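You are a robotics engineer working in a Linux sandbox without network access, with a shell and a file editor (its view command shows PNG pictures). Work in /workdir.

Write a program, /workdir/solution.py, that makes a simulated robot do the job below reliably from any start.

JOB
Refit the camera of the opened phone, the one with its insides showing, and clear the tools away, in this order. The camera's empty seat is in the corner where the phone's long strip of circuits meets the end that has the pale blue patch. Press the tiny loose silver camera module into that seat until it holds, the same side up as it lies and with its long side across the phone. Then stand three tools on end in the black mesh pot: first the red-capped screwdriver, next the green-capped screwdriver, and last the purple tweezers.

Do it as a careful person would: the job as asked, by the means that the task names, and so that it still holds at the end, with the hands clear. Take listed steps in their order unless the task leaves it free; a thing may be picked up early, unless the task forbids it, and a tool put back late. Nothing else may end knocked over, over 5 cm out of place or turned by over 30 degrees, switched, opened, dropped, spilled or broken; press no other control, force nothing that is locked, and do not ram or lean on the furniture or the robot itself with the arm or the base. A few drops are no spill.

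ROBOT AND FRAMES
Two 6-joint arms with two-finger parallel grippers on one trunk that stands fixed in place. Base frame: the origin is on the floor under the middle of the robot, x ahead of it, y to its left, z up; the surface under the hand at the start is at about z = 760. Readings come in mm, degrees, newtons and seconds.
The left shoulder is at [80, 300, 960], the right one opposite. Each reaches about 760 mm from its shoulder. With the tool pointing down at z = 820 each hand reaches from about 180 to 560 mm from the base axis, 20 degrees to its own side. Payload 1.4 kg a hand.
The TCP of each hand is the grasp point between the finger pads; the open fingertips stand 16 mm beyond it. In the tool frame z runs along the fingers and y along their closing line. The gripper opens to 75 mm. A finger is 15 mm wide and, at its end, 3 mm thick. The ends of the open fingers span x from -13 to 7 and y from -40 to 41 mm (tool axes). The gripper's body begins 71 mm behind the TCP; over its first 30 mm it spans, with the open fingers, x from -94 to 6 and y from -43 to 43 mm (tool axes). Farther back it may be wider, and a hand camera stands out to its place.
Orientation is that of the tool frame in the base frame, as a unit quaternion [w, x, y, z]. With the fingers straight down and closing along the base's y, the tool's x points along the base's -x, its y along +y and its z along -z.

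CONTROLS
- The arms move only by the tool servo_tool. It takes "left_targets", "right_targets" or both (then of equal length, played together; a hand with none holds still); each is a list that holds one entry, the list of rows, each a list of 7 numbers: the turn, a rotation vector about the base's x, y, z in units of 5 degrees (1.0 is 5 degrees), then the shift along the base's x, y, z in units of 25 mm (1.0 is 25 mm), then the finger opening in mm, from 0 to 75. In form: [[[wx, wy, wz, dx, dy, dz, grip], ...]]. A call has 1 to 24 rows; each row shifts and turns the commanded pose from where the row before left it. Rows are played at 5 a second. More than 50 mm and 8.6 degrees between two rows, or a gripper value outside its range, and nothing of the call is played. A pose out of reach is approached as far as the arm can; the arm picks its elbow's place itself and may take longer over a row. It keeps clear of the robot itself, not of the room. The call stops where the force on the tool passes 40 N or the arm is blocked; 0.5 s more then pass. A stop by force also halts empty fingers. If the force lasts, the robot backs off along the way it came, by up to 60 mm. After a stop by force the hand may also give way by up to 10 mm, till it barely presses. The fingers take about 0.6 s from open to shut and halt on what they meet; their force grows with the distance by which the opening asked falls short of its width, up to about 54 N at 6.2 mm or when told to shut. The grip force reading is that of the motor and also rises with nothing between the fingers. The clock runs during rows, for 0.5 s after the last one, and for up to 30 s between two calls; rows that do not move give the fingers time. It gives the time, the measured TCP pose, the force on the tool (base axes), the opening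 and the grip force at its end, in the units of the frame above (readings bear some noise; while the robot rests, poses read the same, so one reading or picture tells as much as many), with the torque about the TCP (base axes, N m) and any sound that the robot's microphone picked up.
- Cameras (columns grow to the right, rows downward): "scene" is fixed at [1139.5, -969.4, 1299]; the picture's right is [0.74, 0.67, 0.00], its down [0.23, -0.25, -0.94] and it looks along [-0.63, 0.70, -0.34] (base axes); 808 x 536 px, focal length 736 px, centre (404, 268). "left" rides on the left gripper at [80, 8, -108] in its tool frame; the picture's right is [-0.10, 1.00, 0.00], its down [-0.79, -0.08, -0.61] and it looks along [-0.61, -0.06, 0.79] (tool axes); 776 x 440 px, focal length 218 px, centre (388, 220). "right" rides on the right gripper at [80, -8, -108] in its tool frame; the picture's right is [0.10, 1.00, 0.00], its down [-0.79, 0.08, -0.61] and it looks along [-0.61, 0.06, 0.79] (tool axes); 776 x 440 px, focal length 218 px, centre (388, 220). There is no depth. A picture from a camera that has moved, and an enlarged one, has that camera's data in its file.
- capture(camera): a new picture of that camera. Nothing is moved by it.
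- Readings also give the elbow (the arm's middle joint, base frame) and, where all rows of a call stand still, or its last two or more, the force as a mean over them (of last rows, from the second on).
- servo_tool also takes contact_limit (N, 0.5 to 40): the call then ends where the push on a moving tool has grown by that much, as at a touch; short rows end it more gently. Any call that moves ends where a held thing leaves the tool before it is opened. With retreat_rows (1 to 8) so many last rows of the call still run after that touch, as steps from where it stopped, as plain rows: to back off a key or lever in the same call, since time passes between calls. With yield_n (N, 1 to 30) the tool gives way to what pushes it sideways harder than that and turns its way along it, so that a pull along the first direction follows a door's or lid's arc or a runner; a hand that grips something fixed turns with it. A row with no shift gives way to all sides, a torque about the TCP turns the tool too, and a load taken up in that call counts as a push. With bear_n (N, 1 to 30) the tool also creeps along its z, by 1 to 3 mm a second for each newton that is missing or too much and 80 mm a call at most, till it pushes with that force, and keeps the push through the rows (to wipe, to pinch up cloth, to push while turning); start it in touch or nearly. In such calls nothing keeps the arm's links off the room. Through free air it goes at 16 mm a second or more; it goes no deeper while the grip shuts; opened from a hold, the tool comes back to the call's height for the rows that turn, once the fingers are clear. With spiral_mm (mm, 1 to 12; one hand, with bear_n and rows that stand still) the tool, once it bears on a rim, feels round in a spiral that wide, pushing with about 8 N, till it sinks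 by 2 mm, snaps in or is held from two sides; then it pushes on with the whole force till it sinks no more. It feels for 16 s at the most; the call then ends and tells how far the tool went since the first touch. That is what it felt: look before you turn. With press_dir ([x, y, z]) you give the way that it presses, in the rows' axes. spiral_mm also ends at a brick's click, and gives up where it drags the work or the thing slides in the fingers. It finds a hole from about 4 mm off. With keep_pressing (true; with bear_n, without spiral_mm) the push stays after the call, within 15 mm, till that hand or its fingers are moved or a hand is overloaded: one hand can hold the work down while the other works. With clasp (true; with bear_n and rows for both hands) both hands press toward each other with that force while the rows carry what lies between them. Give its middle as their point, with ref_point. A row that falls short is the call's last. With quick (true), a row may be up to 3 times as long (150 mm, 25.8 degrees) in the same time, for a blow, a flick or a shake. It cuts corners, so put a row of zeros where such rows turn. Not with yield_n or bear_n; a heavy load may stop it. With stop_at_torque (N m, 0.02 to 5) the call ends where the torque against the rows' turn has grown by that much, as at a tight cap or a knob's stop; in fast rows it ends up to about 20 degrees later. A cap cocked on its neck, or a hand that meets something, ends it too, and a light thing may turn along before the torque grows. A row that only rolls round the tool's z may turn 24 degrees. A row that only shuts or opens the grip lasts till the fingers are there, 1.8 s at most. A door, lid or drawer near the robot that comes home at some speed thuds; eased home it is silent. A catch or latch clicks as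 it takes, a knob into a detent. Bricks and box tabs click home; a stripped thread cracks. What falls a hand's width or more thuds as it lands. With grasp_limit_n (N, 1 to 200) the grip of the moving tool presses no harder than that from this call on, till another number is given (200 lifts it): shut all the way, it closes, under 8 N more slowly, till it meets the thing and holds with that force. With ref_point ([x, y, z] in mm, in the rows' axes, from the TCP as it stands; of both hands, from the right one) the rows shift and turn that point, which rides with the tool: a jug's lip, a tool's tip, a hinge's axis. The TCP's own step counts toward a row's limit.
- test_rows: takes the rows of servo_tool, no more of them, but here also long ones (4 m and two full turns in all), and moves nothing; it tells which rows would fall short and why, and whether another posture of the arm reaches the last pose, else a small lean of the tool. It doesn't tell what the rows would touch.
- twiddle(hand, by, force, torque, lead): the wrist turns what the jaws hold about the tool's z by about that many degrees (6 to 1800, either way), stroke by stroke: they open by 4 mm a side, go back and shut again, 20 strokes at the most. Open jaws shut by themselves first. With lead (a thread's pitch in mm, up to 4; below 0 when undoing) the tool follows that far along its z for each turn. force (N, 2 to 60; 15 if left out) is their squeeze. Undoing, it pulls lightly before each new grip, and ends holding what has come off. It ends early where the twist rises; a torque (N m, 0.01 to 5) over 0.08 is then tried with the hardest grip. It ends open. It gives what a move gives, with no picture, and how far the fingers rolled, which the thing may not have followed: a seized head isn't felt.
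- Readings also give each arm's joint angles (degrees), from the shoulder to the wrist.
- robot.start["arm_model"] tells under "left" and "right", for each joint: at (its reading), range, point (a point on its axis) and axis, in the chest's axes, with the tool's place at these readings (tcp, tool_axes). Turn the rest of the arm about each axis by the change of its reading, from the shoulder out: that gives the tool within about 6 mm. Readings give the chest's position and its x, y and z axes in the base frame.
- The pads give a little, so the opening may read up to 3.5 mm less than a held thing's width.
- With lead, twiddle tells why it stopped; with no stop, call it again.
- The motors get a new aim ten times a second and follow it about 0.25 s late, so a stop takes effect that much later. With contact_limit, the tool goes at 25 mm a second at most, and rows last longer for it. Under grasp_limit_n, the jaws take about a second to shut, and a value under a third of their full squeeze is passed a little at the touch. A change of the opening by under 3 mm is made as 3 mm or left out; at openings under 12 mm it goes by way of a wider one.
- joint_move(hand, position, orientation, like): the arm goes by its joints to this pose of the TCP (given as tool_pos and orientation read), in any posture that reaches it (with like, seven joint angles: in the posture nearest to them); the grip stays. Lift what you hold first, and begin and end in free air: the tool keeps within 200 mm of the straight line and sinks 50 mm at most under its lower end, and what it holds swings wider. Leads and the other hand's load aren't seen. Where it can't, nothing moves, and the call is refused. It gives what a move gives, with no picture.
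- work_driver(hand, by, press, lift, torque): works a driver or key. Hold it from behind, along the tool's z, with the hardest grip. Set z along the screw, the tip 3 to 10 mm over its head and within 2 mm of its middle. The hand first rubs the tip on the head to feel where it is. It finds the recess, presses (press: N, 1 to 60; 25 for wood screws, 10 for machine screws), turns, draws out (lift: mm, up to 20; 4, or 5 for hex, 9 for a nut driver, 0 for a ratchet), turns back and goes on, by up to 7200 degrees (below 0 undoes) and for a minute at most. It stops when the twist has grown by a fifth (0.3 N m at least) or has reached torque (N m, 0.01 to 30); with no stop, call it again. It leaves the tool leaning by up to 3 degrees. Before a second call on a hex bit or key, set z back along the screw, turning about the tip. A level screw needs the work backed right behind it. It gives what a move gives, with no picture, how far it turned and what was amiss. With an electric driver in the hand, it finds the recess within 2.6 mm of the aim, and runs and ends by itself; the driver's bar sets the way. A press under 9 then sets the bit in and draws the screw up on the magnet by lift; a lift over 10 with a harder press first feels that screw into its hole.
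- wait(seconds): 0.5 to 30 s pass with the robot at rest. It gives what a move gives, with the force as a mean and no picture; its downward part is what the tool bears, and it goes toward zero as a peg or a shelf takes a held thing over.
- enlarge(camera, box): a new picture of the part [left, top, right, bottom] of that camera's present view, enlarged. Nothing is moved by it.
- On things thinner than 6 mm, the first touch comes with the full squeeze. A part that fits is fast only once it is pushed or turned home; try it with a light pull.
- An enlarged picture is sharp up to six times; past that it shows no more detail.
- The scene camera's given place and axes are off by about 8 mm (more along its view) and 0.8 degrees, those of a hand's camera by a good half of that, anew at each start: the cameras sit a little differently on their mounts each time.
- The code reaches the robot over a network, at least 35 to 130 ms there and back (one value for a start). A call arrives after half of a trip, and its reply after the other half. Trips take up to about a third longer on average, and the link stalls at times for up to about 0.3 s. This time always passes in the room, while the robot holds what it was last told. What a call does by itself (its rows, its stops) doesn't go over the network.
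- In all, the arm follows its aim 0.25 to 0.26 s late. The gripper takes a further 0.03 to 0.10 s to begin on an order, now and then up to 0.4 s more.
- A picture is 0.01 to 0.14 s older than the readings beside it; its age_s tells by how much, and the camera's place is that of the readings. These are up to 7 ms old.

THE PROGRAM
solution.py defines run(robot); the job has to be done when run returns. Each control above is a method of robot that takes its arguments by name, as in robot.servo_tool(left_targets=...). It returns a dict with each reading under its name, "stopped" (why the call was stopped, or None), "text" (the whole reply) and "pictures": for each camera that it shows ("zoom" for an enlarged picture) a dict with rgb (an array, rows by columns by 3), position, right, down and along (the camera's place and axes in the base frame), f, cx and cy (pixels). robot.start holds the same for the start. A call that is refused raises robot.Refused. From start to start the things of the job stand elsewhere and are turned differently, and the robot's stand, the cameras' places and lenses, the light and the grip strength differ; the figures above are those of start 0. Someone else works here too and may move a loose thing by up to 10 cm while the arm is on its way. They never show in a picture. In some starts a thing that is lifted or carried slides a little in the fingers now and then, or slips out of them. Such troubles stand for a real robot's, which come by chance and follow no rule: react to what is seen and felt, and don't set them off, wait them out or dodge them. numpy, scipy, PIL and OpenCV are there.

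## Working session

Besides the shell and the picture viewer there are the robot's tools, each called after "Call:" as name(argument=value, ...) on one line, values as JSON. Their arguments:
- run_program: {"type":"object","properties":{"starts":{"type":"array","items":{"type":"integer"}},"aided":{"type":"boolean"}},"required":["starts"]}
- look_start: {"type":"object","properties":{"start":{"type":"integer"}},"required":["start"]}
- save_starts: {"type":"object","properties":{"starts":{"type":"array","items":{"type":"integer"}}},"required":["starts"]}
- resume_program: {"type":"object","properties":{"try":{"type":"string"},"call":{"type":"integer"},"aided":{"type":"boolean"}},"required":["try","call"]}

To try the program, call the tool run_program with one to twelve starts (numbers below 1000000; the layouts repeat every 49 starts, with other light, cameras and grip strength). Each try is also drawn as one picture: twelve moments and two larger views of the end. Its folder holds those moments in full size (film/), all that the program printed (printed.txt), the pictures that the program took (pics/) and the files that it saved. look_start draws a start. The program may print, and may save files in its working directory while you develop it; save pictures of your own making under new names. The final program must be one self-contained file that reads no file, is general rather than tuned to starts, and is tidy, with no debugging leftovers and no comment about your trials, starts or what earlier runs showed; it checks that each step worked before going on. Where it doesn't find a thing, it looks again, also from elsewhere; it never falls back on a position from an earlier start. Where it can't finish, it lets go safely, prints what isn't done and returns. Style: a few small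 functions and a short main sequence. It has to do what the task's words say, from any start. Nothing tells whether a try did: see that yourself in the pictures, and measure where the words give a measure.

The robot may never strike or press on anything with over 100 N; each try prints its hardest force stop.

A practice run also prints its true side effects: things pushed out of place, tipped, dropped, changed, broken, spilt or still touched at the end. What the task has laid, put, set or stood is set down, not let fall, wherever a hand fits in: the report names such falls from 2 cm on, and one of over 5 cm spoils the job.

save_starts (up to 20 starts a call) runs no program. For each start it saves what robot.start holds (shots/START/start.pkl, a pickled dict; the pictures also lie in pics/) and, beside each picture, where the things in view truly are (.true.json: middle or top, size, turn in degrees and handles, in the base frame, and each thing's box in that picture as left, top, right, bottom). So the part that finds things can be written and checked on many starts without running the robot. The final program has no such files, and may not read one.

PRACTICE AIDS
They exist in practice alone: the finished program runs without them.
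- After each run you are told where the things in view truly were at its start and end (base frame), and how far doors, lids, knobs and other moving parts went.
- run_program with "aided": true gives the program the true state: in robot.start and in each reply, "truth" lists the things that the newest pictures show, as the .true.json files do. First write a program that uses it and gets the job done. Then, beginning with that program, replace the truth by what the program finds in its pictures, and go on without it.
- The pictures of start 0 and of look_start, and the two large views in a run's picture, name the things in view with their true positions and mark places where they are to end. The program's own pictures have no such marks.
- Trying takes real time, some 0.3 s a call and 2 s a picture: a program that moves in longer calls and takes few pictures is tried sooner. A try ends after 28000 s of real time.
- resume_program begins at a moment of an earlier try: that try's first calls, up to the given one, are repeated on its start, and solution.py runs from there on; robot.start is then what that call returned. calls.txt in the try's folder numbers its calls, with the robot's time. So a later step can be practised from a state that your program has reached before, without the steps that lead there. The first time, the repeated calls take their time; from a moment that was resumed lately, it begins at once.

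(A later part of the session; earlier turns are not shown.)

View /workdir/tmp/a.png

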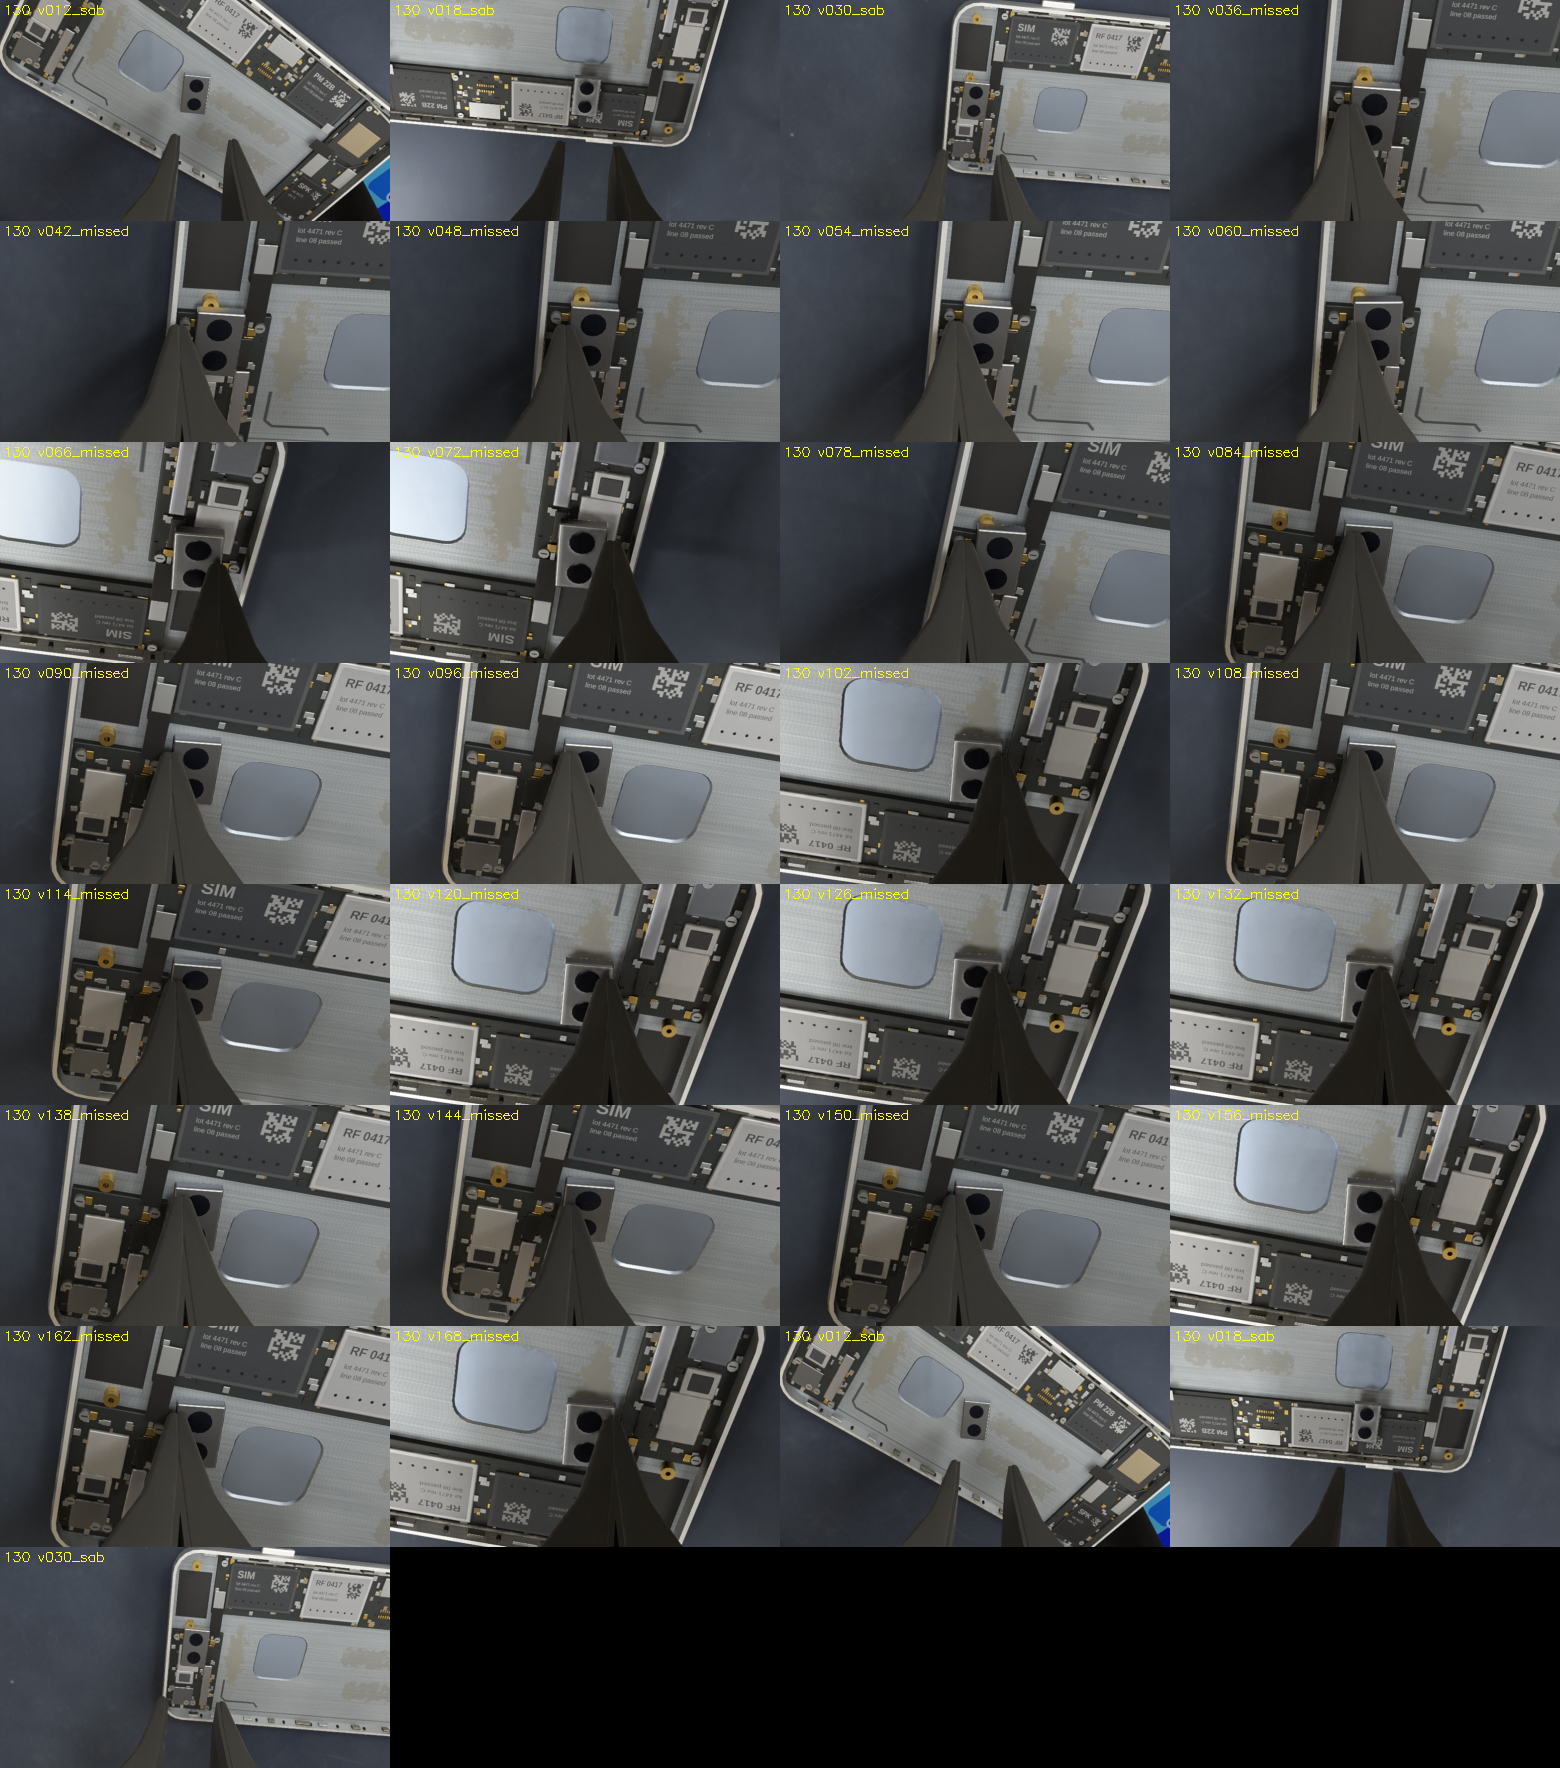

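```bash
cd /workdir; ls; cat build.sh; wc -l src/*; cat sab.txt | head -50
```

```text
ba.py
build.sh
devlib.py
ed.py
fit.py
kin.py
lg.sh
lib.py
mk.sh
pics
runs
sab.txt
sheet.py
shots
show.py
solution.py
src
start0
stats.py
t_cal.py
t_cal2.py
t_clut.py
t_clut2.py
t_crop.py
t_depth.py
t_find.py
t_find2.py
t_gate.py
t_mask.py
t_mos.py
t_ph.py
t_ph2.py
t_phone.py
t_plan.py
t_posts.py
t_pot.py
t_scene.py
t_scene2.py
t_seatlog.py
t_shape.py
t_sur.py
t_tilt.py
t_vox.py
t_vox2.py
t_vox3.py
tmp
tools_truth.py
#!/bin/bash
# dev build: library parts + dev helpers + stdin
cd /workdir; cat src/[a-y]_*.py src/dev.py > lib.py; cat lib.py - > solution.py
  110 src/a_geometry.py
  209 src/b_arm.py
   83 src/c_calibrate.py
  128 src/d_find.py
   25 src/dev.py
  212 src/e_bench.py
  228 src/f_job.py
  995 total
# sabotaged drops: offsets in the phone frame from the seat (x along the phone, y across), yaw
SAB=[(60,-25,30),(35,2,0),(2,-22,50),(100,-48,0)]
_drop=drop_in_seat
_phone=[None]
_find=Bench.find
def find(self,thing):
    p=_find(self,thing)
    if thing is PHONE: _phone[0]=p
    return p
Bench.find=find
def drop_in_seat(bench,goal):
    if not SAB: return _drop(bench,goal)
    x,y,a=SAB.pop(0); g=shifted(goal,_phone[0][:3,:3]@[x,y,3])
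    if bench.room(g@pose([0,0,0],turn('z',a))@bench.hold.tool,20)>5: g=g@pose([0,0,0],turn('z',a))
    log('SABOTAGE',x,y,a,fmt(g))
    bench.travel(shifted(g@bench.hold.tool,15*UP),low=True); bench.arm.settle(g@bench.hold.tool,1.,6); let_go(bench.arm,6,36)
    dump([bench.arm.look(g[:3,3],4)],'sab')
    raise Failed('sab')
def run(robot):
    bench = Bench(Arm(robot)); start_log(bench.arm)
    keep_trying(bench,learn_arm)
    print(keep_trying(bench,refit_camera) or keep_trying(bench,refit_camera))
```

```bash
cd /workdir; cat src/a_geometry.py src/b_arm.py
```

```text
"""Refit the phone's camera module, then stand three tools in the mesh pot (right arm only).

Poses are 4 x 4 matrices in the base frame (mm); angles are in degrees.
"""
from collections import namedtuple
from contextlib import suppress
from functools import cache, lru_cache
from itertools import product

import cv2
import numpy as np
from scipy.optimize import least_squares, minimize
from scipy.spatial import ConvexHull
from scipy.spatial.transform import Rotation

TABLE = 760.0
MIDDLE = np.array([480.0, -250.0, TABLE])
UP = np.array([0.0, 0.0, 1.0])

# The arm: base of the first joint, link lengths, wrist centre to TCP, joint ranges.
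ARM_BASE = np.array([60.0, -300.0, 960.0])
SHOULDER, UPPER_ARM, FOREARM, WRIST, ELBOW_ZERO = 20.0, 264.0, 252.3, 74.0, 13.75
WRIST_TO_TCP = np.array([44.0, 0.0, 166.4])
JOINT_RANGE = np.array([[-148, -88, 20, -88, 2, -118], [173, 118, 175, 88, 178, 118]])


class Failed(Exception):
    """A step did not work."""


class Stopped(Failed):
    """The robot ended a move early."""


# ---------------------------------------------------------------- geometry

def turn(axes, angles):
    return Rotation.from_euler(axes, angles, degrees=True).as_matrix()


def pose(position, rotation=np.eye(3)):
    matrix = np.eye(4)
    matrix[:3, :3], matrix[:3, 3] = rotation, position
    return matrix


def apply(matrix, points):
    return np.asarray(points, float) @ matrix[:3, :3].T + matrix[:3, 3]


def shifted(matrix, by):
    return pose(by) @ matrix


def pointing(yaw=0.0, pitch=0.0, lean=0.0):
    """Fingers down, then pitched forward (away from the camera), leant sideways and turned by yaw."""
    return turn("ZXY", [yaw, lean, 180 - pitch])


def yaw_of(matrix):
    return np.degrees(np.arctan2(matrix[1, 0], matrix[0, 0]))


def bearing_of(place):
    """The direction in which the arm reaches out to the place."""
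    return np.degrees(np.arctan2(place[1, 3] - ARM_BASE[1], place[0, 3] - ARM_BASE[0]))


def joints_of(tool):
    """Joint angles for a pose of the TCP; where the arm is too short, the elbow's is out of range."""
    x, _, z = tool[:3, :3].T
    wrist = apply(tool, -WRIST_TO_TCP) - ARM_BASE
    swing = np.arctan2(wrist[1], wrist[0])
    out, side = np.array([np.cos(swing), np.sin(swing), 0]), np.array([-np.sin(swing), np.cos(swing), 0])
    pitch = np.arctan2(z @ out, -z[2])
    reach = wrist @ out - SHOULDER - WRIST * np.sin(pitch)
    height = wrist[2] + WRIST * np.cos(pitch)
    cos_bend = (reach ** 2 + height ** 2 - UPPER_ARM ** 2 - FOREARM ** 2) / (2 * UPPER_ARM * FOREARM)
    bend = np.arccos(np.clip(cos_bend, -1, 1))
    lift = np.pi / 2 - np.arctan2(height, reach) - np.arctan2(FOREARM * np.sin(bend), UPPER_ARM + FOREARM * np.cos(bend))
    elbow = bend + np.radians(ELBOW_ZERO)
    back = -out * np.cos(pitch) - UP * np.sin(pitch)
    roll = np.arctan2(np.cross(back, x) @ z, back @ x)
    return np.degrees([swing, lift, elbow, np.pi - lift - elbow - pitch, np.arccos(np.clip(z @ side, -1, 1)), roll])


def pose_of(joints):
    swing, lift, elbow, flex, side, roll = joints
    pitch = 180 - lift - elbow - flex
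    wrist = (turn("y", lift) @ UP * UPPER_ARM + turn("y", lift + elbow - ELBOW_ZERO) @ UP * FOREARM
             - turn("y", -pitch) @ UP * WRIST + [SHOULDER, 0, 0])
    rotation = turn("ZY", [swing, 180 - pitch]) @ turn("XZ", [side - 90, roll])
    return pose(ARM_BASE + turn("z", swing) @ wrist + rotation @ WRIST_TO_TCP, rotation)


def reachable(tool, margin=2.0):
    joints = joints_of(tool)
    return bool(np.all(joints > JOINT_RANGE[0] + margin) and np.all(joints < JOINT_RANGE[1] - margin))


def way(start, goal, step=25.0):
    """Poses up to the goal: the TCP on a straight line, the wrist turning by the way its joints allow."""
    first, last, shift = joints_of(start), joints_of(goal), goal[:3, 3] - start[:3, 3]
    count = int(max(np.linalg.norm(shift) / step, np.abs(last - first).sum() / 7)) + 1
    shares = np.arange(1, count + 1) / count
    by_joints = [pose_of(first + share * (last - first)) for share in shares]
    straight = [pose(start[:3, 3] + share * shift, on_way[:3, :3]) for share, on_way in zip(shares, by_joints)]
    return straight if all(reachable(on_way, 0.5) for on_way in straight) else by_joints


# ---------------------------------------------------------------- the arm and its camera

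CAMERA_MOUNT = pose([79.8, -7.7, -107.8], turn("ZYX", [84.4, 0.0, -37.7]))
JOINT_PLAY = np.array([0.16, 0.03, 0.01, 0.01, 0.05, 0.035])
# Spread of the errors that calibrate() finds: five joint zeros, camera shift, camera turn, wrist sag.
ERROR_SPREAD = np.array([1.0, 1.0, 2.0, 2.0, 2.5, 3.5, 3.5, 3.5, 0.4, 0.4, 0.4, 0.1])


@cache
def hand_parts(opening):
    """Corners of the hand's convex parts in the tool frame: fingers, finger roots, body, motor, camera."""
    def prism(outline, side):
        return [(x, side * (opening / 2 + y), z) for x, z, thick in outline for y in (0, thick)]

    def box(xs, ys, zs):
        return [(x, y, z) for x in xs for y in ys for z in zs]

    blade = [(6, 16, 3), (-8, 16, 3), (-13, 4, 6), (-52, -40, 18), (-52, -66, 26), (8, -66, 26), (7, 0, 8)]
    root = [(-52, -40, 18), (-92, -52, 26), (-92, -66, 26), (-52, -66, 26)]
    camera = [turn("y", angle) @ [21, y, 0] + [80, -8, -112] for angle in range(0, 360, 45) for y in (-16, 16)]
    return [np.array(part, float) for part in (
        prism(blade, 1), prism(blade, -1), prism(root, 1), prism(root, -1), box((-94, 6), (-45, 45), (-90, -66)),
        box((-90, -12), (-32, 32), (-200, -90)), camera)]


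class View:
    """A picture of the hand's camera, with the joint angles at which it was taken."""

    def __init__(self, arm, picture):
        self.arm, self.rgb, self.joints, self.opening = arm, picture["rgb"], arm.joints + arm.play, arm.opening
        self.lens = np.array([[picture["f"], 0, picture["cx"] - 0.5], [0, picture["f"], picture["cy"] - 0.5], [0, 0, 1]])

    def camera(self):
        return self.arm.tool_at(self.joints) @ self.arm.mount()

    def pixels(self, points):
        seen = apply(np.linalg.inv(self.camera()), points) @ self.lens.T
        return seen[..., :2] / np.maximum(seen[..., 2:], 1e-3)

    def parts_in_view(self):
        return [apply(self.arm.tool_at(self.joints), np.maximum(part, -140)) for part in hand_parts(self.opening)[:-1]]

    @lru_cache(32)
    def clear_of_robot(self, margin):
        mask = np.full(self.rgb.shape[:2], 255, np.uint8)
        for part in self.parts_in_view():
            cv2.fillConvexPoly(mask, cv2.convexHull(self.pixels(part).clip(-1e4, 1e4).astype(np.int32)), 0)
        return cv2.erode(mask, np.ones((3, 3)), iterations=max(1, round(margin * self.lens[0, 0] / 130)))

    def sample(self, grid, margin=2.0):
        """The colours seen at a grid of points; nan where the robot hides them or they are out of view."""
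        where = self.pixels(grid).astype(np.float32)
        colours = cv2.remap(self.rgb, where, None, cv2.INTER_LINEAR).astype(np.float32)
        colours[cv2.remap(self.clear_of_robot(margin), where, None, cv2.INTER_NEAREST) == 0] = np.nan
        return colours


class SceneView(View):
    """A new picture of the fixed camera."""

    def __init__(self, arm):
        self.picture = arm.robot.capture(camera="scene")["pictures"]["scene"]
        super().__init__(arm, self.picture)

    def camera(self):
        return pose(self.picture["position"], np.transpose([self.picture[axis] for axis in ("right", "down", "along")]))

    def parts_in_view(self):
        tool, (swing, lift) = self.arm.tool_at(self.joints), self.joints[:2]
        elbow = ARM_BASE + turn("ZY", [swing, lift]) @ UP * UPPER_ARM
        wrist = apply(tool, -WRIST_TO_TCP - [[0, 0, WRIST], [0, 0, 0]])
        return [[ARM_BASE, elbow], [elbow, *wrist], *(apply(tool, part) for part in hand_parts(self.opening))]


class Arm:
    """The right arm, moved and read in true poses rather than in the motors' readings."""

    def __init__(self, robot):
        self.robot, self.errors, self.stand = robot, np.zeros(len(ERROR_SPREAD)), np.eye(4)
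        self.joints, self.play, self.grip, self.heard = None, np.zeros(6), 75.0, ""
        self.note(robot.start)

    def note(self, reply):
        w, x, y, z = reply["right_orientation"]
        self.reading = pose(reply["right_tool_pos"], Rotation.from_quat([x, y, z, w]).as_matrix())
        joints = joints_of(self.reading)
        if self.joints is not None:
            self.play = np.clip(self.play - (joints - self.joints), -JOINT_PLAY, JOINT_PLAY)
        self.joints, self.opening = joints, reply["right_gripper_width"]
        self.clock, self.reply = reply["clock"], reply  #D
        self.heard += " ".join(line for line in reply["text"].splitlines() if line.startswith("heard"))

    def joint_errors(self, joints):
        """What the joints' zeros and the arm's weight add to the angles that the motors read."""
        _, lift, elbow, flex, side, _ = np.radians(joints)
        pitch = np.pi - lift - elbow - flex
        hand = np.sin(pitch) * (1.0 + 0.55 * np.sin(side))
        forearm = hand + 5.8 * np.sin(lift + elbow - np.radians(ELBOW_ZERO))
        sag = np.array([0, 0.04 * (forearm + 9.2 * np.sin(lift)), 0.02 * forearm,
                        0.33 * hand + 0.1 * np.tanh(30 * hand), 0.6 * np.cos(pitch) * np.cos(side), 0])
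        return np.r_[0, self.errors[:5]] + sag * (1 + self.errors[11])

    def tool_at(self, joints):
        return self.stand @ pose_of(joints + self.joint_errors(joints))

    def tool(self):
        return self.tool_at(self.joints + self.play)

    def mount(self):
        return CAMERA_MOUNT @ pose(self.errors[5:8], turn("xyz", self.errors[8:11]))

    def reading_for(self, tool):
        joints = joints_of(np.linalg.inv(self.stand) @ tool)
        return pose_of(joints - self.joint_errors(joints))

    def reaches(self, tool, margin=3.0):
        return reachable(np.linalg.inv(self.stand) @ tool, 0.0) and reachable(self.reading_for(tool), margin)

    def holding(self):
        return self.grip == 0 and self.opening > 1.5

    def play_rows(self, steps, **options):
        """Play steps of (turn in degrees, shift in mm)."""
        rows = [[*(step[:3] / 5), *(step[3:] / 25), self.grip] for step in np.array(steps, float)]
        for first in range(0, len(rows), 24):
            reply = self.robot.servo_tool(right_targets=[np.array(rows[first:first + 24]).tolist()], **options)
            self.note(reply)
            if reply["stopped"]:
                raise Stopped(reply["stopped"])

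    def follow(self, readings, **options):
        self.play_rows([np.r_[Rotation.from_matrix(b[:3, :3] @ a[:3, :3].T).as_rotvec(degrees=True), b[:3, 3] - a[:3, 3]]
                        for a, b in zip([self.reading] + readings, readings)], **options)

    def move(self, tool, step=25.0, **options):
        if not self.reaches(tool, 0.5):
            raise Failed("a pose is out of reach")
        self.follow(way(self.reading, self.reading_for(tool), step), **options)

    def settle(self, tool, within, tries=12, **options):
        """Come to rest at a pose despite the joints' friction."""
        for attempt in range(tries):
            now = self.tool()
            miss = tool[:3, 3] - now[:3, 3]
            askew = Rotation.from_matrix(tool[:3, :3] @ now[:3, :3].T).magnitude() > np.radians(1.5 + within / 4)
            log("   settle", within, attempt, miss, askew) if within < 2 else 0  #D
            if not askew and np.linalg.norm(miss * [1, 1, 0.4]) < within * (1 + attempt / 12):
                return
            if askew or np.linalg.norm(miss) > 6:
                self.move(tool, 25.0 if within > 5 else 12.0, **options)
            else:
                self.nudge(miss)

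    def nudge(self, by):
        """A small shift by the three big joints alone, since the wrist's joints move in jerks."""
        rates = [(pose_of(self.joints + 0.1 * unit) - self.reading)[:3, 3] / 0.1 for unit in np.eye(6)[:3]]
        self.follow([pose_of(self.joints + np.r_[np.linalg.solve(np.transpose(rates), by), 0, 0, 0])])

    def touch(self, tool):
        """Come down on a surface at about the height of the pose, in steps so as not to drift aside; returns the miss."""
        self.settle(shifted(tool, 9 * UP), 1.5, 5)
        for _ in range(5):
            miss = (tool - self.tool())[:3, 3]
            log("   step", -miss, self.reply["right_wrist_force"])  #D
            if miss[2] > -2.5:
                break
            self.nudge([*miss[:2], -2.5])
        self.bear(3)
        log("touch", (self.tool() - tool)[:3, 3])  #D
        return (self.tool() - tool)[:3, 3]

    def bear(self, force, rows=6):
        """Creep down until the fingertips push with this force."""
        self.play_rows(np.zeros((rows, 6)), bear_n=force, press_dir=[0, 0, -1])
        log("   bear", force, "tip", apply(self.tool(), [0, 0, 16]), "w", self.opening, self.reply["right_wrist_force"], odd(self.reply))  #D

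    def set_grip(self, opening, **options):
        if opening != self.grip:
            self.grip = float(opening)
            self.play_rows(np.zeros((3, 6)), **options)

    def look(self, at=None, zoom=1.0):
        """A picture from the hand's camera once the arm rests, enlarged about the point `at` if that is given."""
        for _ in range(6):
            before = self.joints
            self.note(self.robot.wait(seconds=0.5))
            log("   still moving", self.joints - before) if np.abs(self.joints - before).max() >= 0.2 else 0  #D
            if np.abs(self.joints - before).max() < 0.2:
                break
        if at is None:
            return View(self, self.robot.capture(camera="right")["pictures"]["right"])
        whole = View(self, self.robot.start["pictures"]["right"])
        size = np.array(whole.rgb.shape[1::-1])
        corner = np.clip(whole.pixels(at) - size / zoom / 2, 0, size - size / zoom - 0.01)
        reply = self.robot.enlarge(camera="right", box=[*corner.tolist(), *(corner + size / zoom).tolist()])
        return View(self, reply["pictures"]["zoom"])


def level_grid(centre, half, step, yaw=0.0):
    """Points of a level rectangle about centre; rows run along its x, columns along its y."""
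    xs, ys = (step * np.arange(-round(h / step), round(h / step) + 1) for h in np.broadcast_to(half, 2))
    return apply(pose(centre, turn("z", yaw)), np.stack(np.meshgrid(xs, ys, [0.0], indexing="ij"), -1)[:, :, 0])


@cache
def bench_grid(height, step=1.0):
    return level_grid(MIDDLE + height * UP, [280, 300], step)
```

```bash
cd /workdir; cat src/f_job.py
```

```text
# ---------------------------------------------------------------- taking and laying

def come_down_on(bench, thing, place, hand):
    """From just above the thing, look at it once more and bring the fingertips down to `hand`, a pose in its frame."""
    arm = bench.arm
    arm.settle(place @ hand @ STAND_OFF, 3.0, 4)
    if thing is MODULE:
        place = confirm(arm.look(place[:3, 3], 5), LENSES, place, 0.6)
    else:
        place = confirm(arm.look(place[:3, 3], 1.4), thing, place, 0.45)
    return arm.touch(place @ hand)


def pick(bench, place, grip):
    """Shut the fingers on the thing with their tips on the bench."""
    arm, thing, small = bench.arm, grip.thing, grip.thing is MODULE
    arm.set_grip(grip.opening)
    bench.travel(bench.raised(place @ grip.tool @ STAND_OFF))
    bench.check_pot()
    if come_down_on(bench, thing, place, grip.tool)[2] > 10:
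        raise Failed(f"a finger landed on something beside the {thing.name}")
    bench.hold, bench.taken_at = grip, place
    t0 = arm.tool()  #D
    arm.nudge(5 * UP)
    arm.set_grip(0, grasp_limit_n=20 if small else 40)
    log("shut", arm.tool()[:3, 3] - t0[:3, 3], arm.opening)  #D
    if not arm.holding() or arm.opening > grip.width + 3:
        dump([arm.look(place[:3, 3], 6 if small else 2)], "missed")  #D
        let_go(arm, 12, 25)
        raise Failed(f"the fingers missed the {thing.name}")
    bench.check_pot()


def let_go(arm, by, back):
    """Open the fingers a little and draw them back along their length."""
    arm.set_grip(arm.opening + by)
    arm.settle(arm.tool() @ pose([0, 0, -back]), 4.0, 4)


def lay(bench, spot):
    """Set what the hand holds down on the bench."""
    tool = spot @ bench.hold.tool
    bench.travel(shifted(tool, 20 * UP), low=True)
    bench.arm.touch(tool)
    let_go(bench.arm, 10, 25)


def put_down(bench):
    """Lay what the hand still holds on a bare spot near where it was taken."""
    if bench.pot_moved():
        bench.look_over()
    lay(bench, plan_laying(bench, bench.taken_at, [(0, bench.hold)], grips_of(bench.hold.thing))[1])


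def take(bench, thing, place, goals):
    """Take the thing for one of the goals and return that goal; None if it was only laid ready for a better grip."""
    grip, goal, direct = plan(bench, thing, place, goals)
    log("grip", fmt(grip.tool), grip[2:], "goal", fmt(goal), direct)  #D
    pick(bench, place, grip)
    return goal if direct else lay(bench, goal)


# ---------------------------------------------------------------- the camera module

def find_module(bench, phone):
    """The module on the bare mat or, by closer looks, on the phone or beside other things."""
    module, score = locate(bench.views, MODULE)
    log("find module", fmt(module), score)  #D
    if score > MODULE.least:
        return module
    for spot in (phone @ SEAT_IN_PHONE, phone, bench.taken_at, module):
        if spot is not None:
            centre = np.r_[spot[:2, 3], TABLE + 5]
            bench.travel(bench.raised(pose(centre, pointing(bearing_of(spot) + bench.chance.uniform(-30, 30)))))
            view = bench.arm.look(centre, 3)
            dump([view], "seek")  #D
            module, score = locate([view], LENSES, centre, 70)
            log("seek module", fmt(module), score)  #D
            if score > LENSES.least:
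                return module
    raise Failed("the camera module is not to be seen")


def lies_in(module, seat):
    off = np.linalg.inv(seat) @ module
    log("module in seat", fmt(off))  #D
    return np.linalg.norm(off[:2, 3]) < 3.5 and abs(off[1, 0]) < 0.3


def module_in(arm, seat):
    """Where the module lies; it has to be in the seat."""
    module = confirm(arm.look(seat[:3, 3], 5), LENSES, shifted(seat, MODULE.height * UP), 0.6)
    if not lies_in(module, seat):
        raise Failed("the camera module has missed its seat")
    return module


def drop_in_seat(bench, goal):
    """Line the module up with the seat, both seen in one picture, let it go just over the phone's rim and return the seat."""
    arm, over_seat = bench.arm, UP * (goal[2, 3] - TABLE - SEAT.height)
    bench.travel(goal @ bench.hold.tool @ STAND_OFF, low=True)
    view = arm.look(goal[:3, 3], 4)
    seat = confirm(view, SEAT, shifted(goal, -over_seat), 0.6, 6.0)
    module = confirm(view, LENSES, arm.tool() @ np.linalg.inv(bench.hold.tool), 0.6)
    tool = shifted(seat, over_seat) @ np.linalg.inv(module) @ arm.tool()
    arm.settle(shifted(tool, 6 * UP), 1.5, 4)
    arm.settle(tool, 0.5, 20)
    log("drop miss", (arm.tool() - tool)[:3, 3], "dir", tool[:2, 0])  #D
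    let_go(arm, 6, 36)
    return seat


def press(bench, module):
    """Press the module home with the shut fingertips, whose narrow side must face the phone's end wall."""
    arm = bench.arm
    choice = cheapest(bench, [(hand_cost(bench, module, grip._replace(opening=0)) + abs(grip.pitch), grip)
                              for grip in grips_of(MODULE) if grip.width == 10])
    if not choice:
        raise Failed("the hand has no room to press the module")
    hand = shifted(choice[1].tool, MODULE.height * UP)
    log("press", fmt(module @ hand), choice[1].pitch)  #D
    arm.set_grip(0)
    bench.travel(module @ hand @ STAND_OFF, low=True)
    if np.linalg.norm(come_down_on(bench, MODULE, module, hand)[:2]) > 3.5:
        raise Failed("the fingertips came down beside the camera module")
    for force in (10, 18, 30):
        arm.bear(force, 10)
        if "snap" in arm.heard and force > 10:
            break
    arm.bear(1, 12)
    arm.settle(module @ hand @ STAND_OFF, 4.0, 5)
    if "snap" not in arm.heard:
        raise Failed("the camera module has not snapped in")
    confirm(arm.look(module[:3, 3], 5), LENSES, module, 0.6)


def refit_camera(bench):
    bench.look_over()
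    phone = bench.find(PHONE)
    module, seat = find_module(bench, phone), phone @ SEAT_IN_PHONE
    if not lies_in(module, seat):
        goal = take(bench, MODULE, module, [(0, seat @ pose(9 * UP, turn("z", spin))) for spin in (0, 180)])
        if goal is None:
            return False
        module = module_in(bench.arm, drop_in_seat(bench, goal))
    press(bench, module)
    return True


# ---------------------------------------------------------------- the tools

def places_in_pot(bench, lean):
    """Poses of a tool that stands just over the pot's floor, tip down, leaning away from the hand."""
    return [(abs(side - lean) / 5 + (height + inward) / 3,
             pose([*bench.pot[:2, 3], POT_FLOOR + height], turn("z", bearing_of(bench.pot) + side + 180))
             @ pose([inward, 0, 0], turn("y", 90 - tilt)) @ pose([-63, 0, 0]))
            for side, tilt, height, inward in product(range(-40, 41, 20), (16, 20, 26), (8, 14), (8, 15))]


def lower_into_pot(bench, goal):
    arm, tool = bench.arm, goal @ bench.hold.tool
    above = bench.raised(tool)
    bench.travel(above)
    arm.settle(above, 3.0, 3)
    log("above", above[:3, 3] - tool[:3, 3])  #D
    dump([arm.look()], "above")  #D
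    bench.check_pot()
    bench.level = POT_FLOOR + 145
    for height in (25, 25, 0, 0):
        with suppress(Stopped):
            arm.settle(shifted(tool, height * UP), 2.5, 3, contact_limit=10)
        log("lowered", height, arm.tool()[:3, 3] - tool[:3, 3], arm.opening, odd(arm.reply))  #D
        if not arm.holding():
            raise Failed("the tool has slipped from the fingers")
    dump([arm.look()], "inserted")  #D
    bench.check_pot()
    if arm.tool()[2, 3] > tool[2, 3] + 10:
        raise Failed("the tool does not go into the pot")
    let_go(arm, 14, 35)


def stand_in_pot(bench, thing, lean):
    bench.look_over()
    if thing in bench.standing:
        return True
    goal = take(bench, thing, bench.find(thing), places_in_pot(bench, lean))
    if goal is not None:
        lower_into_pot(bench, goal)
    return False


# ---------------------------------------------------------------- the job

def learn_arm(bench):
    views = survey(bench.arm)
    calibrate(bench.arm, views)
    dump(views, "survey")  #D
    return True


def withdraw(bench):
    bench.travel(bench.raised(pose([380, -300, 950], pointing())))
    return True


def keep_trying(bench, step, *details):
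    """Repeat the step, each time with an empty hand, until it reports that it is done."""
    for _ in range(14):
        try:
            if bench.arm.holding():
                put_down(bench)
            if step(bench, *details):
                return True
        except (Failed, bench.arm.robot.Refused) as trouble:
            print(f"{str(trouble).split(';')[0][-70:]}")
            log("TROUBLE", trouble, odd(bench.arm.reply), fmt(bench.arm.tool()), bench.arm.opening)  #D
    return False


def run(robot):
    bench = Bench(Arm(robot))
    start_log(bench.arm)  #D
    todo = [("calibrate the arm", learn_arm), ("refit the camera", refit_camera)]
    todo += [(f"stand the {tool.name} in the pot", stand_in_pot, tool, lean) for tool, lean in ((RED, 40), (GREEN, -40), (TWEEZERS, 0))]
    while todo and keep_trying(bench, *todo[0][1:]):
        todo.pop(0)
    keep_trying(bench, withdraw)
    print("Not done: " + "; ".join(step[0] for step in todo) if todo else "The job is done.")
```

```bash
cd /workdir; cat src/c_calibrate.py src/d_find.py src/dev.py
```

```text
# ---------------------------------------------------------------- calibration

# x, y, z, yaw, pitch, lean: views of the whole bench from well above the pot, with every joint turned both ways.
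SURVEY = [(340, -330, 900, 0, -10, -15), (330, -170, 900, 0, 0, 15), (390, -120, 900, 80, 0, 0),
          (470, -150, 930, 20, 15, -20), (570, -150, 950, 15, 30, 0), (540, -230, 930, -60, 10, 20),
          (420, -230, 900, -80, 0, 0), (420, -260, 900, 0, 35, 0), (570, -330, 950, -10, 25, 15),
          (480, -390, 910, -60, 10, 0), (490, -300, 900, 70, 10, -10), (450, -250, 890, 0, 0, 0)]


def features(view):
    """SIFT features of the view seen from above: places on the bench, descriptors and rays in the camera."""
    grid = bench_grid(4.0)
    image = view.sample(grid, margin=12).mean(2)
    usable = cv2.erode(np.isfinite(image).astype(np.uint8), np.ones((9, 9)))
    sift = cv2.SIFT_create(1200, contrastThreshold=0.02, enable_precise_upscale=True)
    keys, descriptors = sift.detectAndCompute(np.nan_to_num(image).astype(np.uint8), usable)
    places = grid[0, 0] + np.array([(key.pt[1], key.pt[0], 0) for key in keys]).reshape(-1, 3)
    return places[:, :2], descriptors, apply(np.linalg.inv(view.camera()), places)


def matched_rays(views):
    """Pairs of views that show the same spot, and the two rays to it."""
    found, pairs, rays = [features(view) for view in views], [], []
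    for i, j in zip(*np.triu_indices(len(views), 1)):
        if min(len(found[i][0]), len(found[j][0])) < 15:
            continue
        nearest = cv2.BFMatcher().knnMatch(found[i][1], found[j][1], k=2)
        good = np.array([(a.queryIdx, a.trainIdx) for a, b in nearest if a.distance < 0.75 * b.distance])
        if len(good) < 12:
            continue
        good = good[cv2.findHomography(found[i][0][good[:, 0]], found[j][0][good[:, 1]], cv2.RANSAC, 2.5)[1][:, 0] > 0]
        if len(good) >= 12:
            pairs += [(i, j)] * len(good)
            rays += [(found[i][2][a], found[j][2][b]) for a, b in good]
    if len(pairs) < 200:
        raise Failed("the camera shows too little of the bench")
    return np.array(pairs), np.array(rays) / np.linalg.norm(rays, axis=2, keepdims=True)


def cross_rays(views, pairs, rays):
    """Where the paired rays come closest, and by how many pixels they miss each other."""
    cameras = np.array([view.camera() for view in views])[pairs]
    a, b = np.einsum("nkij,nkj->kni", cameras[..., :3, :3], rays)
    base, normal = cameras[:, 1, :3, 3] - cameras[:, 0, :3, 3], np.cross(a, b)
    along = (np.cross(base, b) * normal).sum(1) / (normal ** 2).sum(1)
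    miss = (normal * base).sum(1) / np.linalg.norm(np.c_[np.cross(a, base), np.cross(b, base)], axis=1)
    return cameras[:, 0, :3, 3] + a * along[:, None], miss * views[0].lens[0, 0]


def levelling(spots):
    """The small tilt and lift of the arm's stand that put the spots, mostly on flat things, onto the bench."""
    def stand(x):
        return pose(ARM_BASE + x[2] * UP, turn("xy", x[:2])) @ pose(-ARM_BASE)

    x = np.zeros(3)
    for loss in ("soft_l1", "cauchy"):
        x = least_squares(lambda x: apply(stand(x), spots)[:, 2] - TABLE - 2.7, x, loss=loss, f_scale=2.0).x
    return stand(x)


def calibrate(arm, views):
    """Find the errors of the joints and the camera's mount that make all views agree."""
    pairs, rays = matched_rays(views)

    def residuals(errors):
        arm.errors = errors
        return np.r_[cross_rays(views, pairs, rays)[1], errors / ERROR_SPREAD]

    for tolerance in (4.0, 0.3):
        arm.errors = least_squares(residuals, arm.errors.copy(), loss="cauchy", f_scale=tolerance).x
    spots, miss = cross_rays(views, pairs, rays)
    arm.stand = levelling(spots[np.abs(miss) < 0.5]) @ arm.stand


def survey(arm):
    arm.set_grip(0)
    views = []
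    for x, y, z, *angles in SURVEY:
        arm.move(pose([x, y, z], pointing(*angles)))
        views.append(arm.look())
    return views


# ---------------------------------------------------------------- finding things

MAT, STEEL, BOARD, FLOOR, PURPLE = (75, 85, 105), (185, 187, 190), (52, 52, 50), (140, 146, 152), (185, 110, 220)


def tint(*weights):
    """A cue that mixes red, green and blue on a scale where the light's strength and colour only add a constant."""
    return lambda image, step: cv2.GaussianBlur(np.float32(np.log(image + 12.0) @ weights), (3, 3), 0.7)


lightness, redness, greenness, warmth = tint(0.33, 0.33, 0.33), tint(1, -1, 0), tint(-0.5, 1, -0.5), tint(0.5, 0.5, -1)


def outlines(image, step):
    """A cue for edges and thin lines, be they light or dark."""
    return cv2.GaussianBlur(np.sqrt(np.hypot(*np.gradient(lightness(image, step)))), None, 1.5 / step)


class Thing:
    """A thing as seen from above: the height of its face, the box that is compared, its cues and painted patches.

    A patch is (x from, x to, y from, y to, corner radius, colour); a tool's working end points along its +x.
    """

    def __init__(self, name, height, half, cues, patches, yaws=360, least=0.6):
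        self.name, self.height, self.half, self.cues, self.patches = name, height, half, cues, patches
        self.step, self.least = min(2.7, np.sqrt(np.prod(half)) / 13), least
        self.yaws = np.arange(0, yaws, 100 * self.step / max(half))

    def drawn(self, step):
        spots = level_grid([0, 0, 0], self.half, step)[..., :2]
        image = np.zeros(spots.shape[:2] + (3,)) + MAT
        for x0, x1, y0, y1, radius, colour in self.patches:
            beyond = np.abs(spots - [(x0 + x1) / 2, (y0 + y1) / 2]) - [(x1 - x0) / 2 - radius, (y1 - y0) / 2 - radius]
            distance = np.linalg.norm(np.maximum(beyond, 0), axis=2) + np.minimum(beyond.max(2), 0) - radius
            image += np.clip(0.5 - distance / (1.5 * step), 0, 1)[..., None] * (colour - image)
        return image


def screwdriver(name, cap, cue):
    return Thing(name, 7, (68, 12), (lightness, cue), [
        (37, 63, -1.2, 1.2, 0, (110, 110, 110)), (10, 38, -3.8, 3.8, 0, STEEL), (-54, 22, -4.7, 4.7, 0, STEEL),
        (-63, -52, -9.7, 9.7, 4, cap)])


PHONE = Thing("phone", 3, (82, 42), (lightness, outlines), [
    (-77.5, 77.5, -37, 37, 9, STEEL), (-75.5, 75.5, -35, 35, 7, FLOOR), (-60.5, 48, 13.5, 34, 0, BOARD),
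    (48.5, 74.5, -33, 34, 3, BOARD), (-75.5, -53.5, -32, 6, 1, BOARD), (-73.6, -61.3, 10.2, 27.8, 0, BOARD),
    (-25.5, -2, 15, 33, 0, STEEL), (2.5, 14.5, 26, 33, 0, FLOOR), (-38.5, -18.5, -14, 7, 4, (155, 170, 195)),
    (-71.5, -62.5, -13, -1, 0, STEEL), (-60.5, -57, -29, -10, 0, FLOOR), (53.5, 67.5, 13, 25, 0, (165, 140, 105)),
    (50.5, 58.5, -7, 4, 0, FLOOR), (67.5, 74.5, -4, 6, 0, FLOOR)], least=0.5)
SEAT_IN_PHONE = pose([-67.5, 19, 0], turn("z", 90))
SEAT = Thing("seat", 1, (10.4, 7.2), (lightness,), [(-20, 20, -20, 20, 0, FLOOR), (-8.8, 8.8, -6.15, 6.15, 0, BOARD)], 180)
MODULE = Thing("camera module", 3, (12, 9), (lightness, warmth), [
    (-8, 8, -5, 5, 0.8, (140, 138, 135)), (-6.7, -1.3, -2.7, 2.7, 2.7, (30, 30, 32)), (1.3, 6.7, -2.7, 2.7, 2.7, (30, 30, 32))], 180, 0.56)
LENSES = Thing("camera module", 3, (7.6, 4.4), (lightness,), MODULE.patches, 180, 0.78)
POT = Thing("pot", 6, (50, 50), (warmth,), [(-40, 40, -40, 40, 40, (45, 44, 41)), (-36, 36, -36, 36, 36, (60, 59, 55))], 1, 0.72)
RED = screwdriver("red-capped screwdriver", (175, 45, 55), redness)
GREEN = screwdriver("green-capped screwdriver", (110, 165, 70), greenness)
TWEEZERS = Thing("purple tweezers", 5, (68, 12), (outlines, greenness), [
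    (0, 42, -5.5, -3, 0, BOARD), (0, 42, 3, 5.5, 0, BOARD), (40, 60, -3, 3, 0, BOARD), (-64, -50, -3.3, 3.3, 3.3, PURPLE),
    (-57, -40, -5.3, 5.3, 5, PURPLE), (-47, 0, -7.3, 7.3, 7, PURPLE), (-10, 7, -6.2, 6.2, 2, PURPLE)])


def mosaic(views, grid):
    """The median of the colours that the views show at a grid of points."""
    samples = np.sort([view.sample(grid) for view in views], axis=0)
    count = np.isfinite(samples).sum(0, keepdims=True)
    return (np.take_along_axis(samples, (count - 1) // 2, 0) + np.take_along_axis(samples, count // 2, 0))[0] / 2


def likeness(image, template):
    seen = np.isfinite(image)
    return max(0.0, np.corrcoef(image[seen], template[seen])[0, 1]) if seen.mean() > 0.3 else 0.0


def search(views, thing, centre, reach, yaws):
    """The pose within reach of centre, at one of the yaws, at which the views look most like the thing."""
    step = thing.step
    grid = level_grid(centre, reach + max(thing.half), step)
    seen, drawn = mosaic(views, grid), thing.drawn(step)
    seen = np.where(np.isfinite(seen), seen, np.nanmedian(seen, axis=(0, 1)))
    pairs = [(cue(seen, step), cue(drawn, step)) for cue in thing.cues]
    middle, best = (len(seen) - 1) / 2, (-1.0, pose(centre))
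    for yaw in yaws:
        spin = cv2.getRotationMatrix2D((middle, middle), -yaw, 1)
        scores = [cv2.matchTemplate(cv2.warpAffine(image, spin, image.shape, borderMode=cv2.BORDER_REPLICATE), template,
                                    cv2.TM_CCOEFF_NORMED).clip(0) for image, template in pairs]
        _, score, _, corner = cv2.minMaxLoc(np.prod(scores, axis=0))
        if score > best[0]:
            offset = step * (np.array(corner[::-1]) + (np.array(drawn.shape[:2]) - 1) / 2 - middle)
            best = score, pose(grid.mean((0, 1)), turn("z", yaw)) @ pose([*offset, 0])
    return best[1]


def refine(views, thing, guess):
    """The pose near guess that fits the views best, and how well it does (1 at most)."""
    step = max(thing.half) / 80
    templates, flat = [cue(thing.drawn(step), step) for cue in thing.cues], level_grid([0, 0, 0], thing.half, step)

    def moved(x):
        return guess @ pose([x[0], x[1], 0], turn("z", np.degrees(x[2] / max(thing.half))))

    def misfit(x):
        seen = mosaic(views, apply(moved(x), flat))
        return -np.prod([likeness(cue(seen, step), template) for cue, template in zip(thing.cues, templates)]) ** (1 / len(templates))

    best = minimize(misfit, np.zeros(3), method="Nelder-Mead",
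                    options=dict(initial_simplex=2 * step * np.r_[np.zeros((1, 3)), np.eye(3)], xatol=step / 10, fatol=1e-3))
    return moved(best.x), -best.fun


def locate(views, thing, centre=None, reach=250.0):
    """The thing's pose and its score, at any yaw and anywhere on the bench unless a centre is given."""
    centre = MIDDLE + thing.height * UP if centre is None else centre
    return refine(views, thing, search(views, thing, centre, reach, thing.yaws))


def confirm(view, thing, expected, least, reach=9.0):
    """The exact pose of a thing that has to be seen about where it is expected."""
    place, score = refine([view], thing, search([view], thing, expected[:3, 3], reach, [yaw_of(expected)]))
    log("confirm", thing.name, fmt(np.linalg.inv(expected) @ place), score)  #D
    dump([view], "confirm")  #D
    if score < least or np.linalg.norm((place - expected)[:3, 3]) > 1.5 * reach:
        raise Failed(f"the {thing.name} is not where it should be")
    return place


# ---- dev helpers
import pickle,sys,time
np.set_printoptions(precision=2,suppress=True,linewidth=200)
def dump_views(name,views,**k):
    pickle.dump(dict(views=[dict(rgb=v.rgb,joints=v.joints,opening=v.opening,lens=v.lens) for v in views],errors=views[0].arm.errors,stand=views[0].arm.stand,**k),open(name,'wb'))
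def load_views(name):
    D=pickle.load(open(name,'rb')); arm=Arm.__new__(Arm); arm.errors=D['errors']; arm.stand=D.get('stand',np.eye(4)); V=[]
    for d in D['views']:
        v=View.__new__(View); v.__dict__.update(d); v.arm=arm; V.append(v)
    return arm,V,D
def resumed(robot,name):
    a0,V,D=load_views(name); arm=Arm(robot); arm.errors,arm.stand=a0.errors,a0.stand; arm.grip=0.; arm.look()
    for v in V: v.arm=arm
    return arm,V
def fmt(T): 
    R=T[:3,:3]; return '%s yaw %.1f'%(T[:3,3],yaw_of(T))
KNOWN=('clock','left_','right_tool_pos','right_orientation','right_wrist_force','right_mean force','right_torque','right_gripper','right_joint angles','right_elbow','right joints allow','chest ','truth')
def odd(reply): return [l[:200] for l in reply['text'].split('\n') if not l.startswith(KNOWN)]
LOG=[None,0,None]
def log(*a):
    if LOG[0]:
        print('%.0f'%LOG[2].clock,*[round(x,2) if isinstance(x,float) else x for x in a],file=LOG[0],flush=True)
def dump(views,tag):
    if LOG[0]: LOG[1]+=1; dump_views('v%03d_%s.pkl'%(LOG[1],tag),views); log('dump',LOG[1],tag)
def start_log(arm): LOG[0]=open('log.txt','w'); LOG[2]=arm
```

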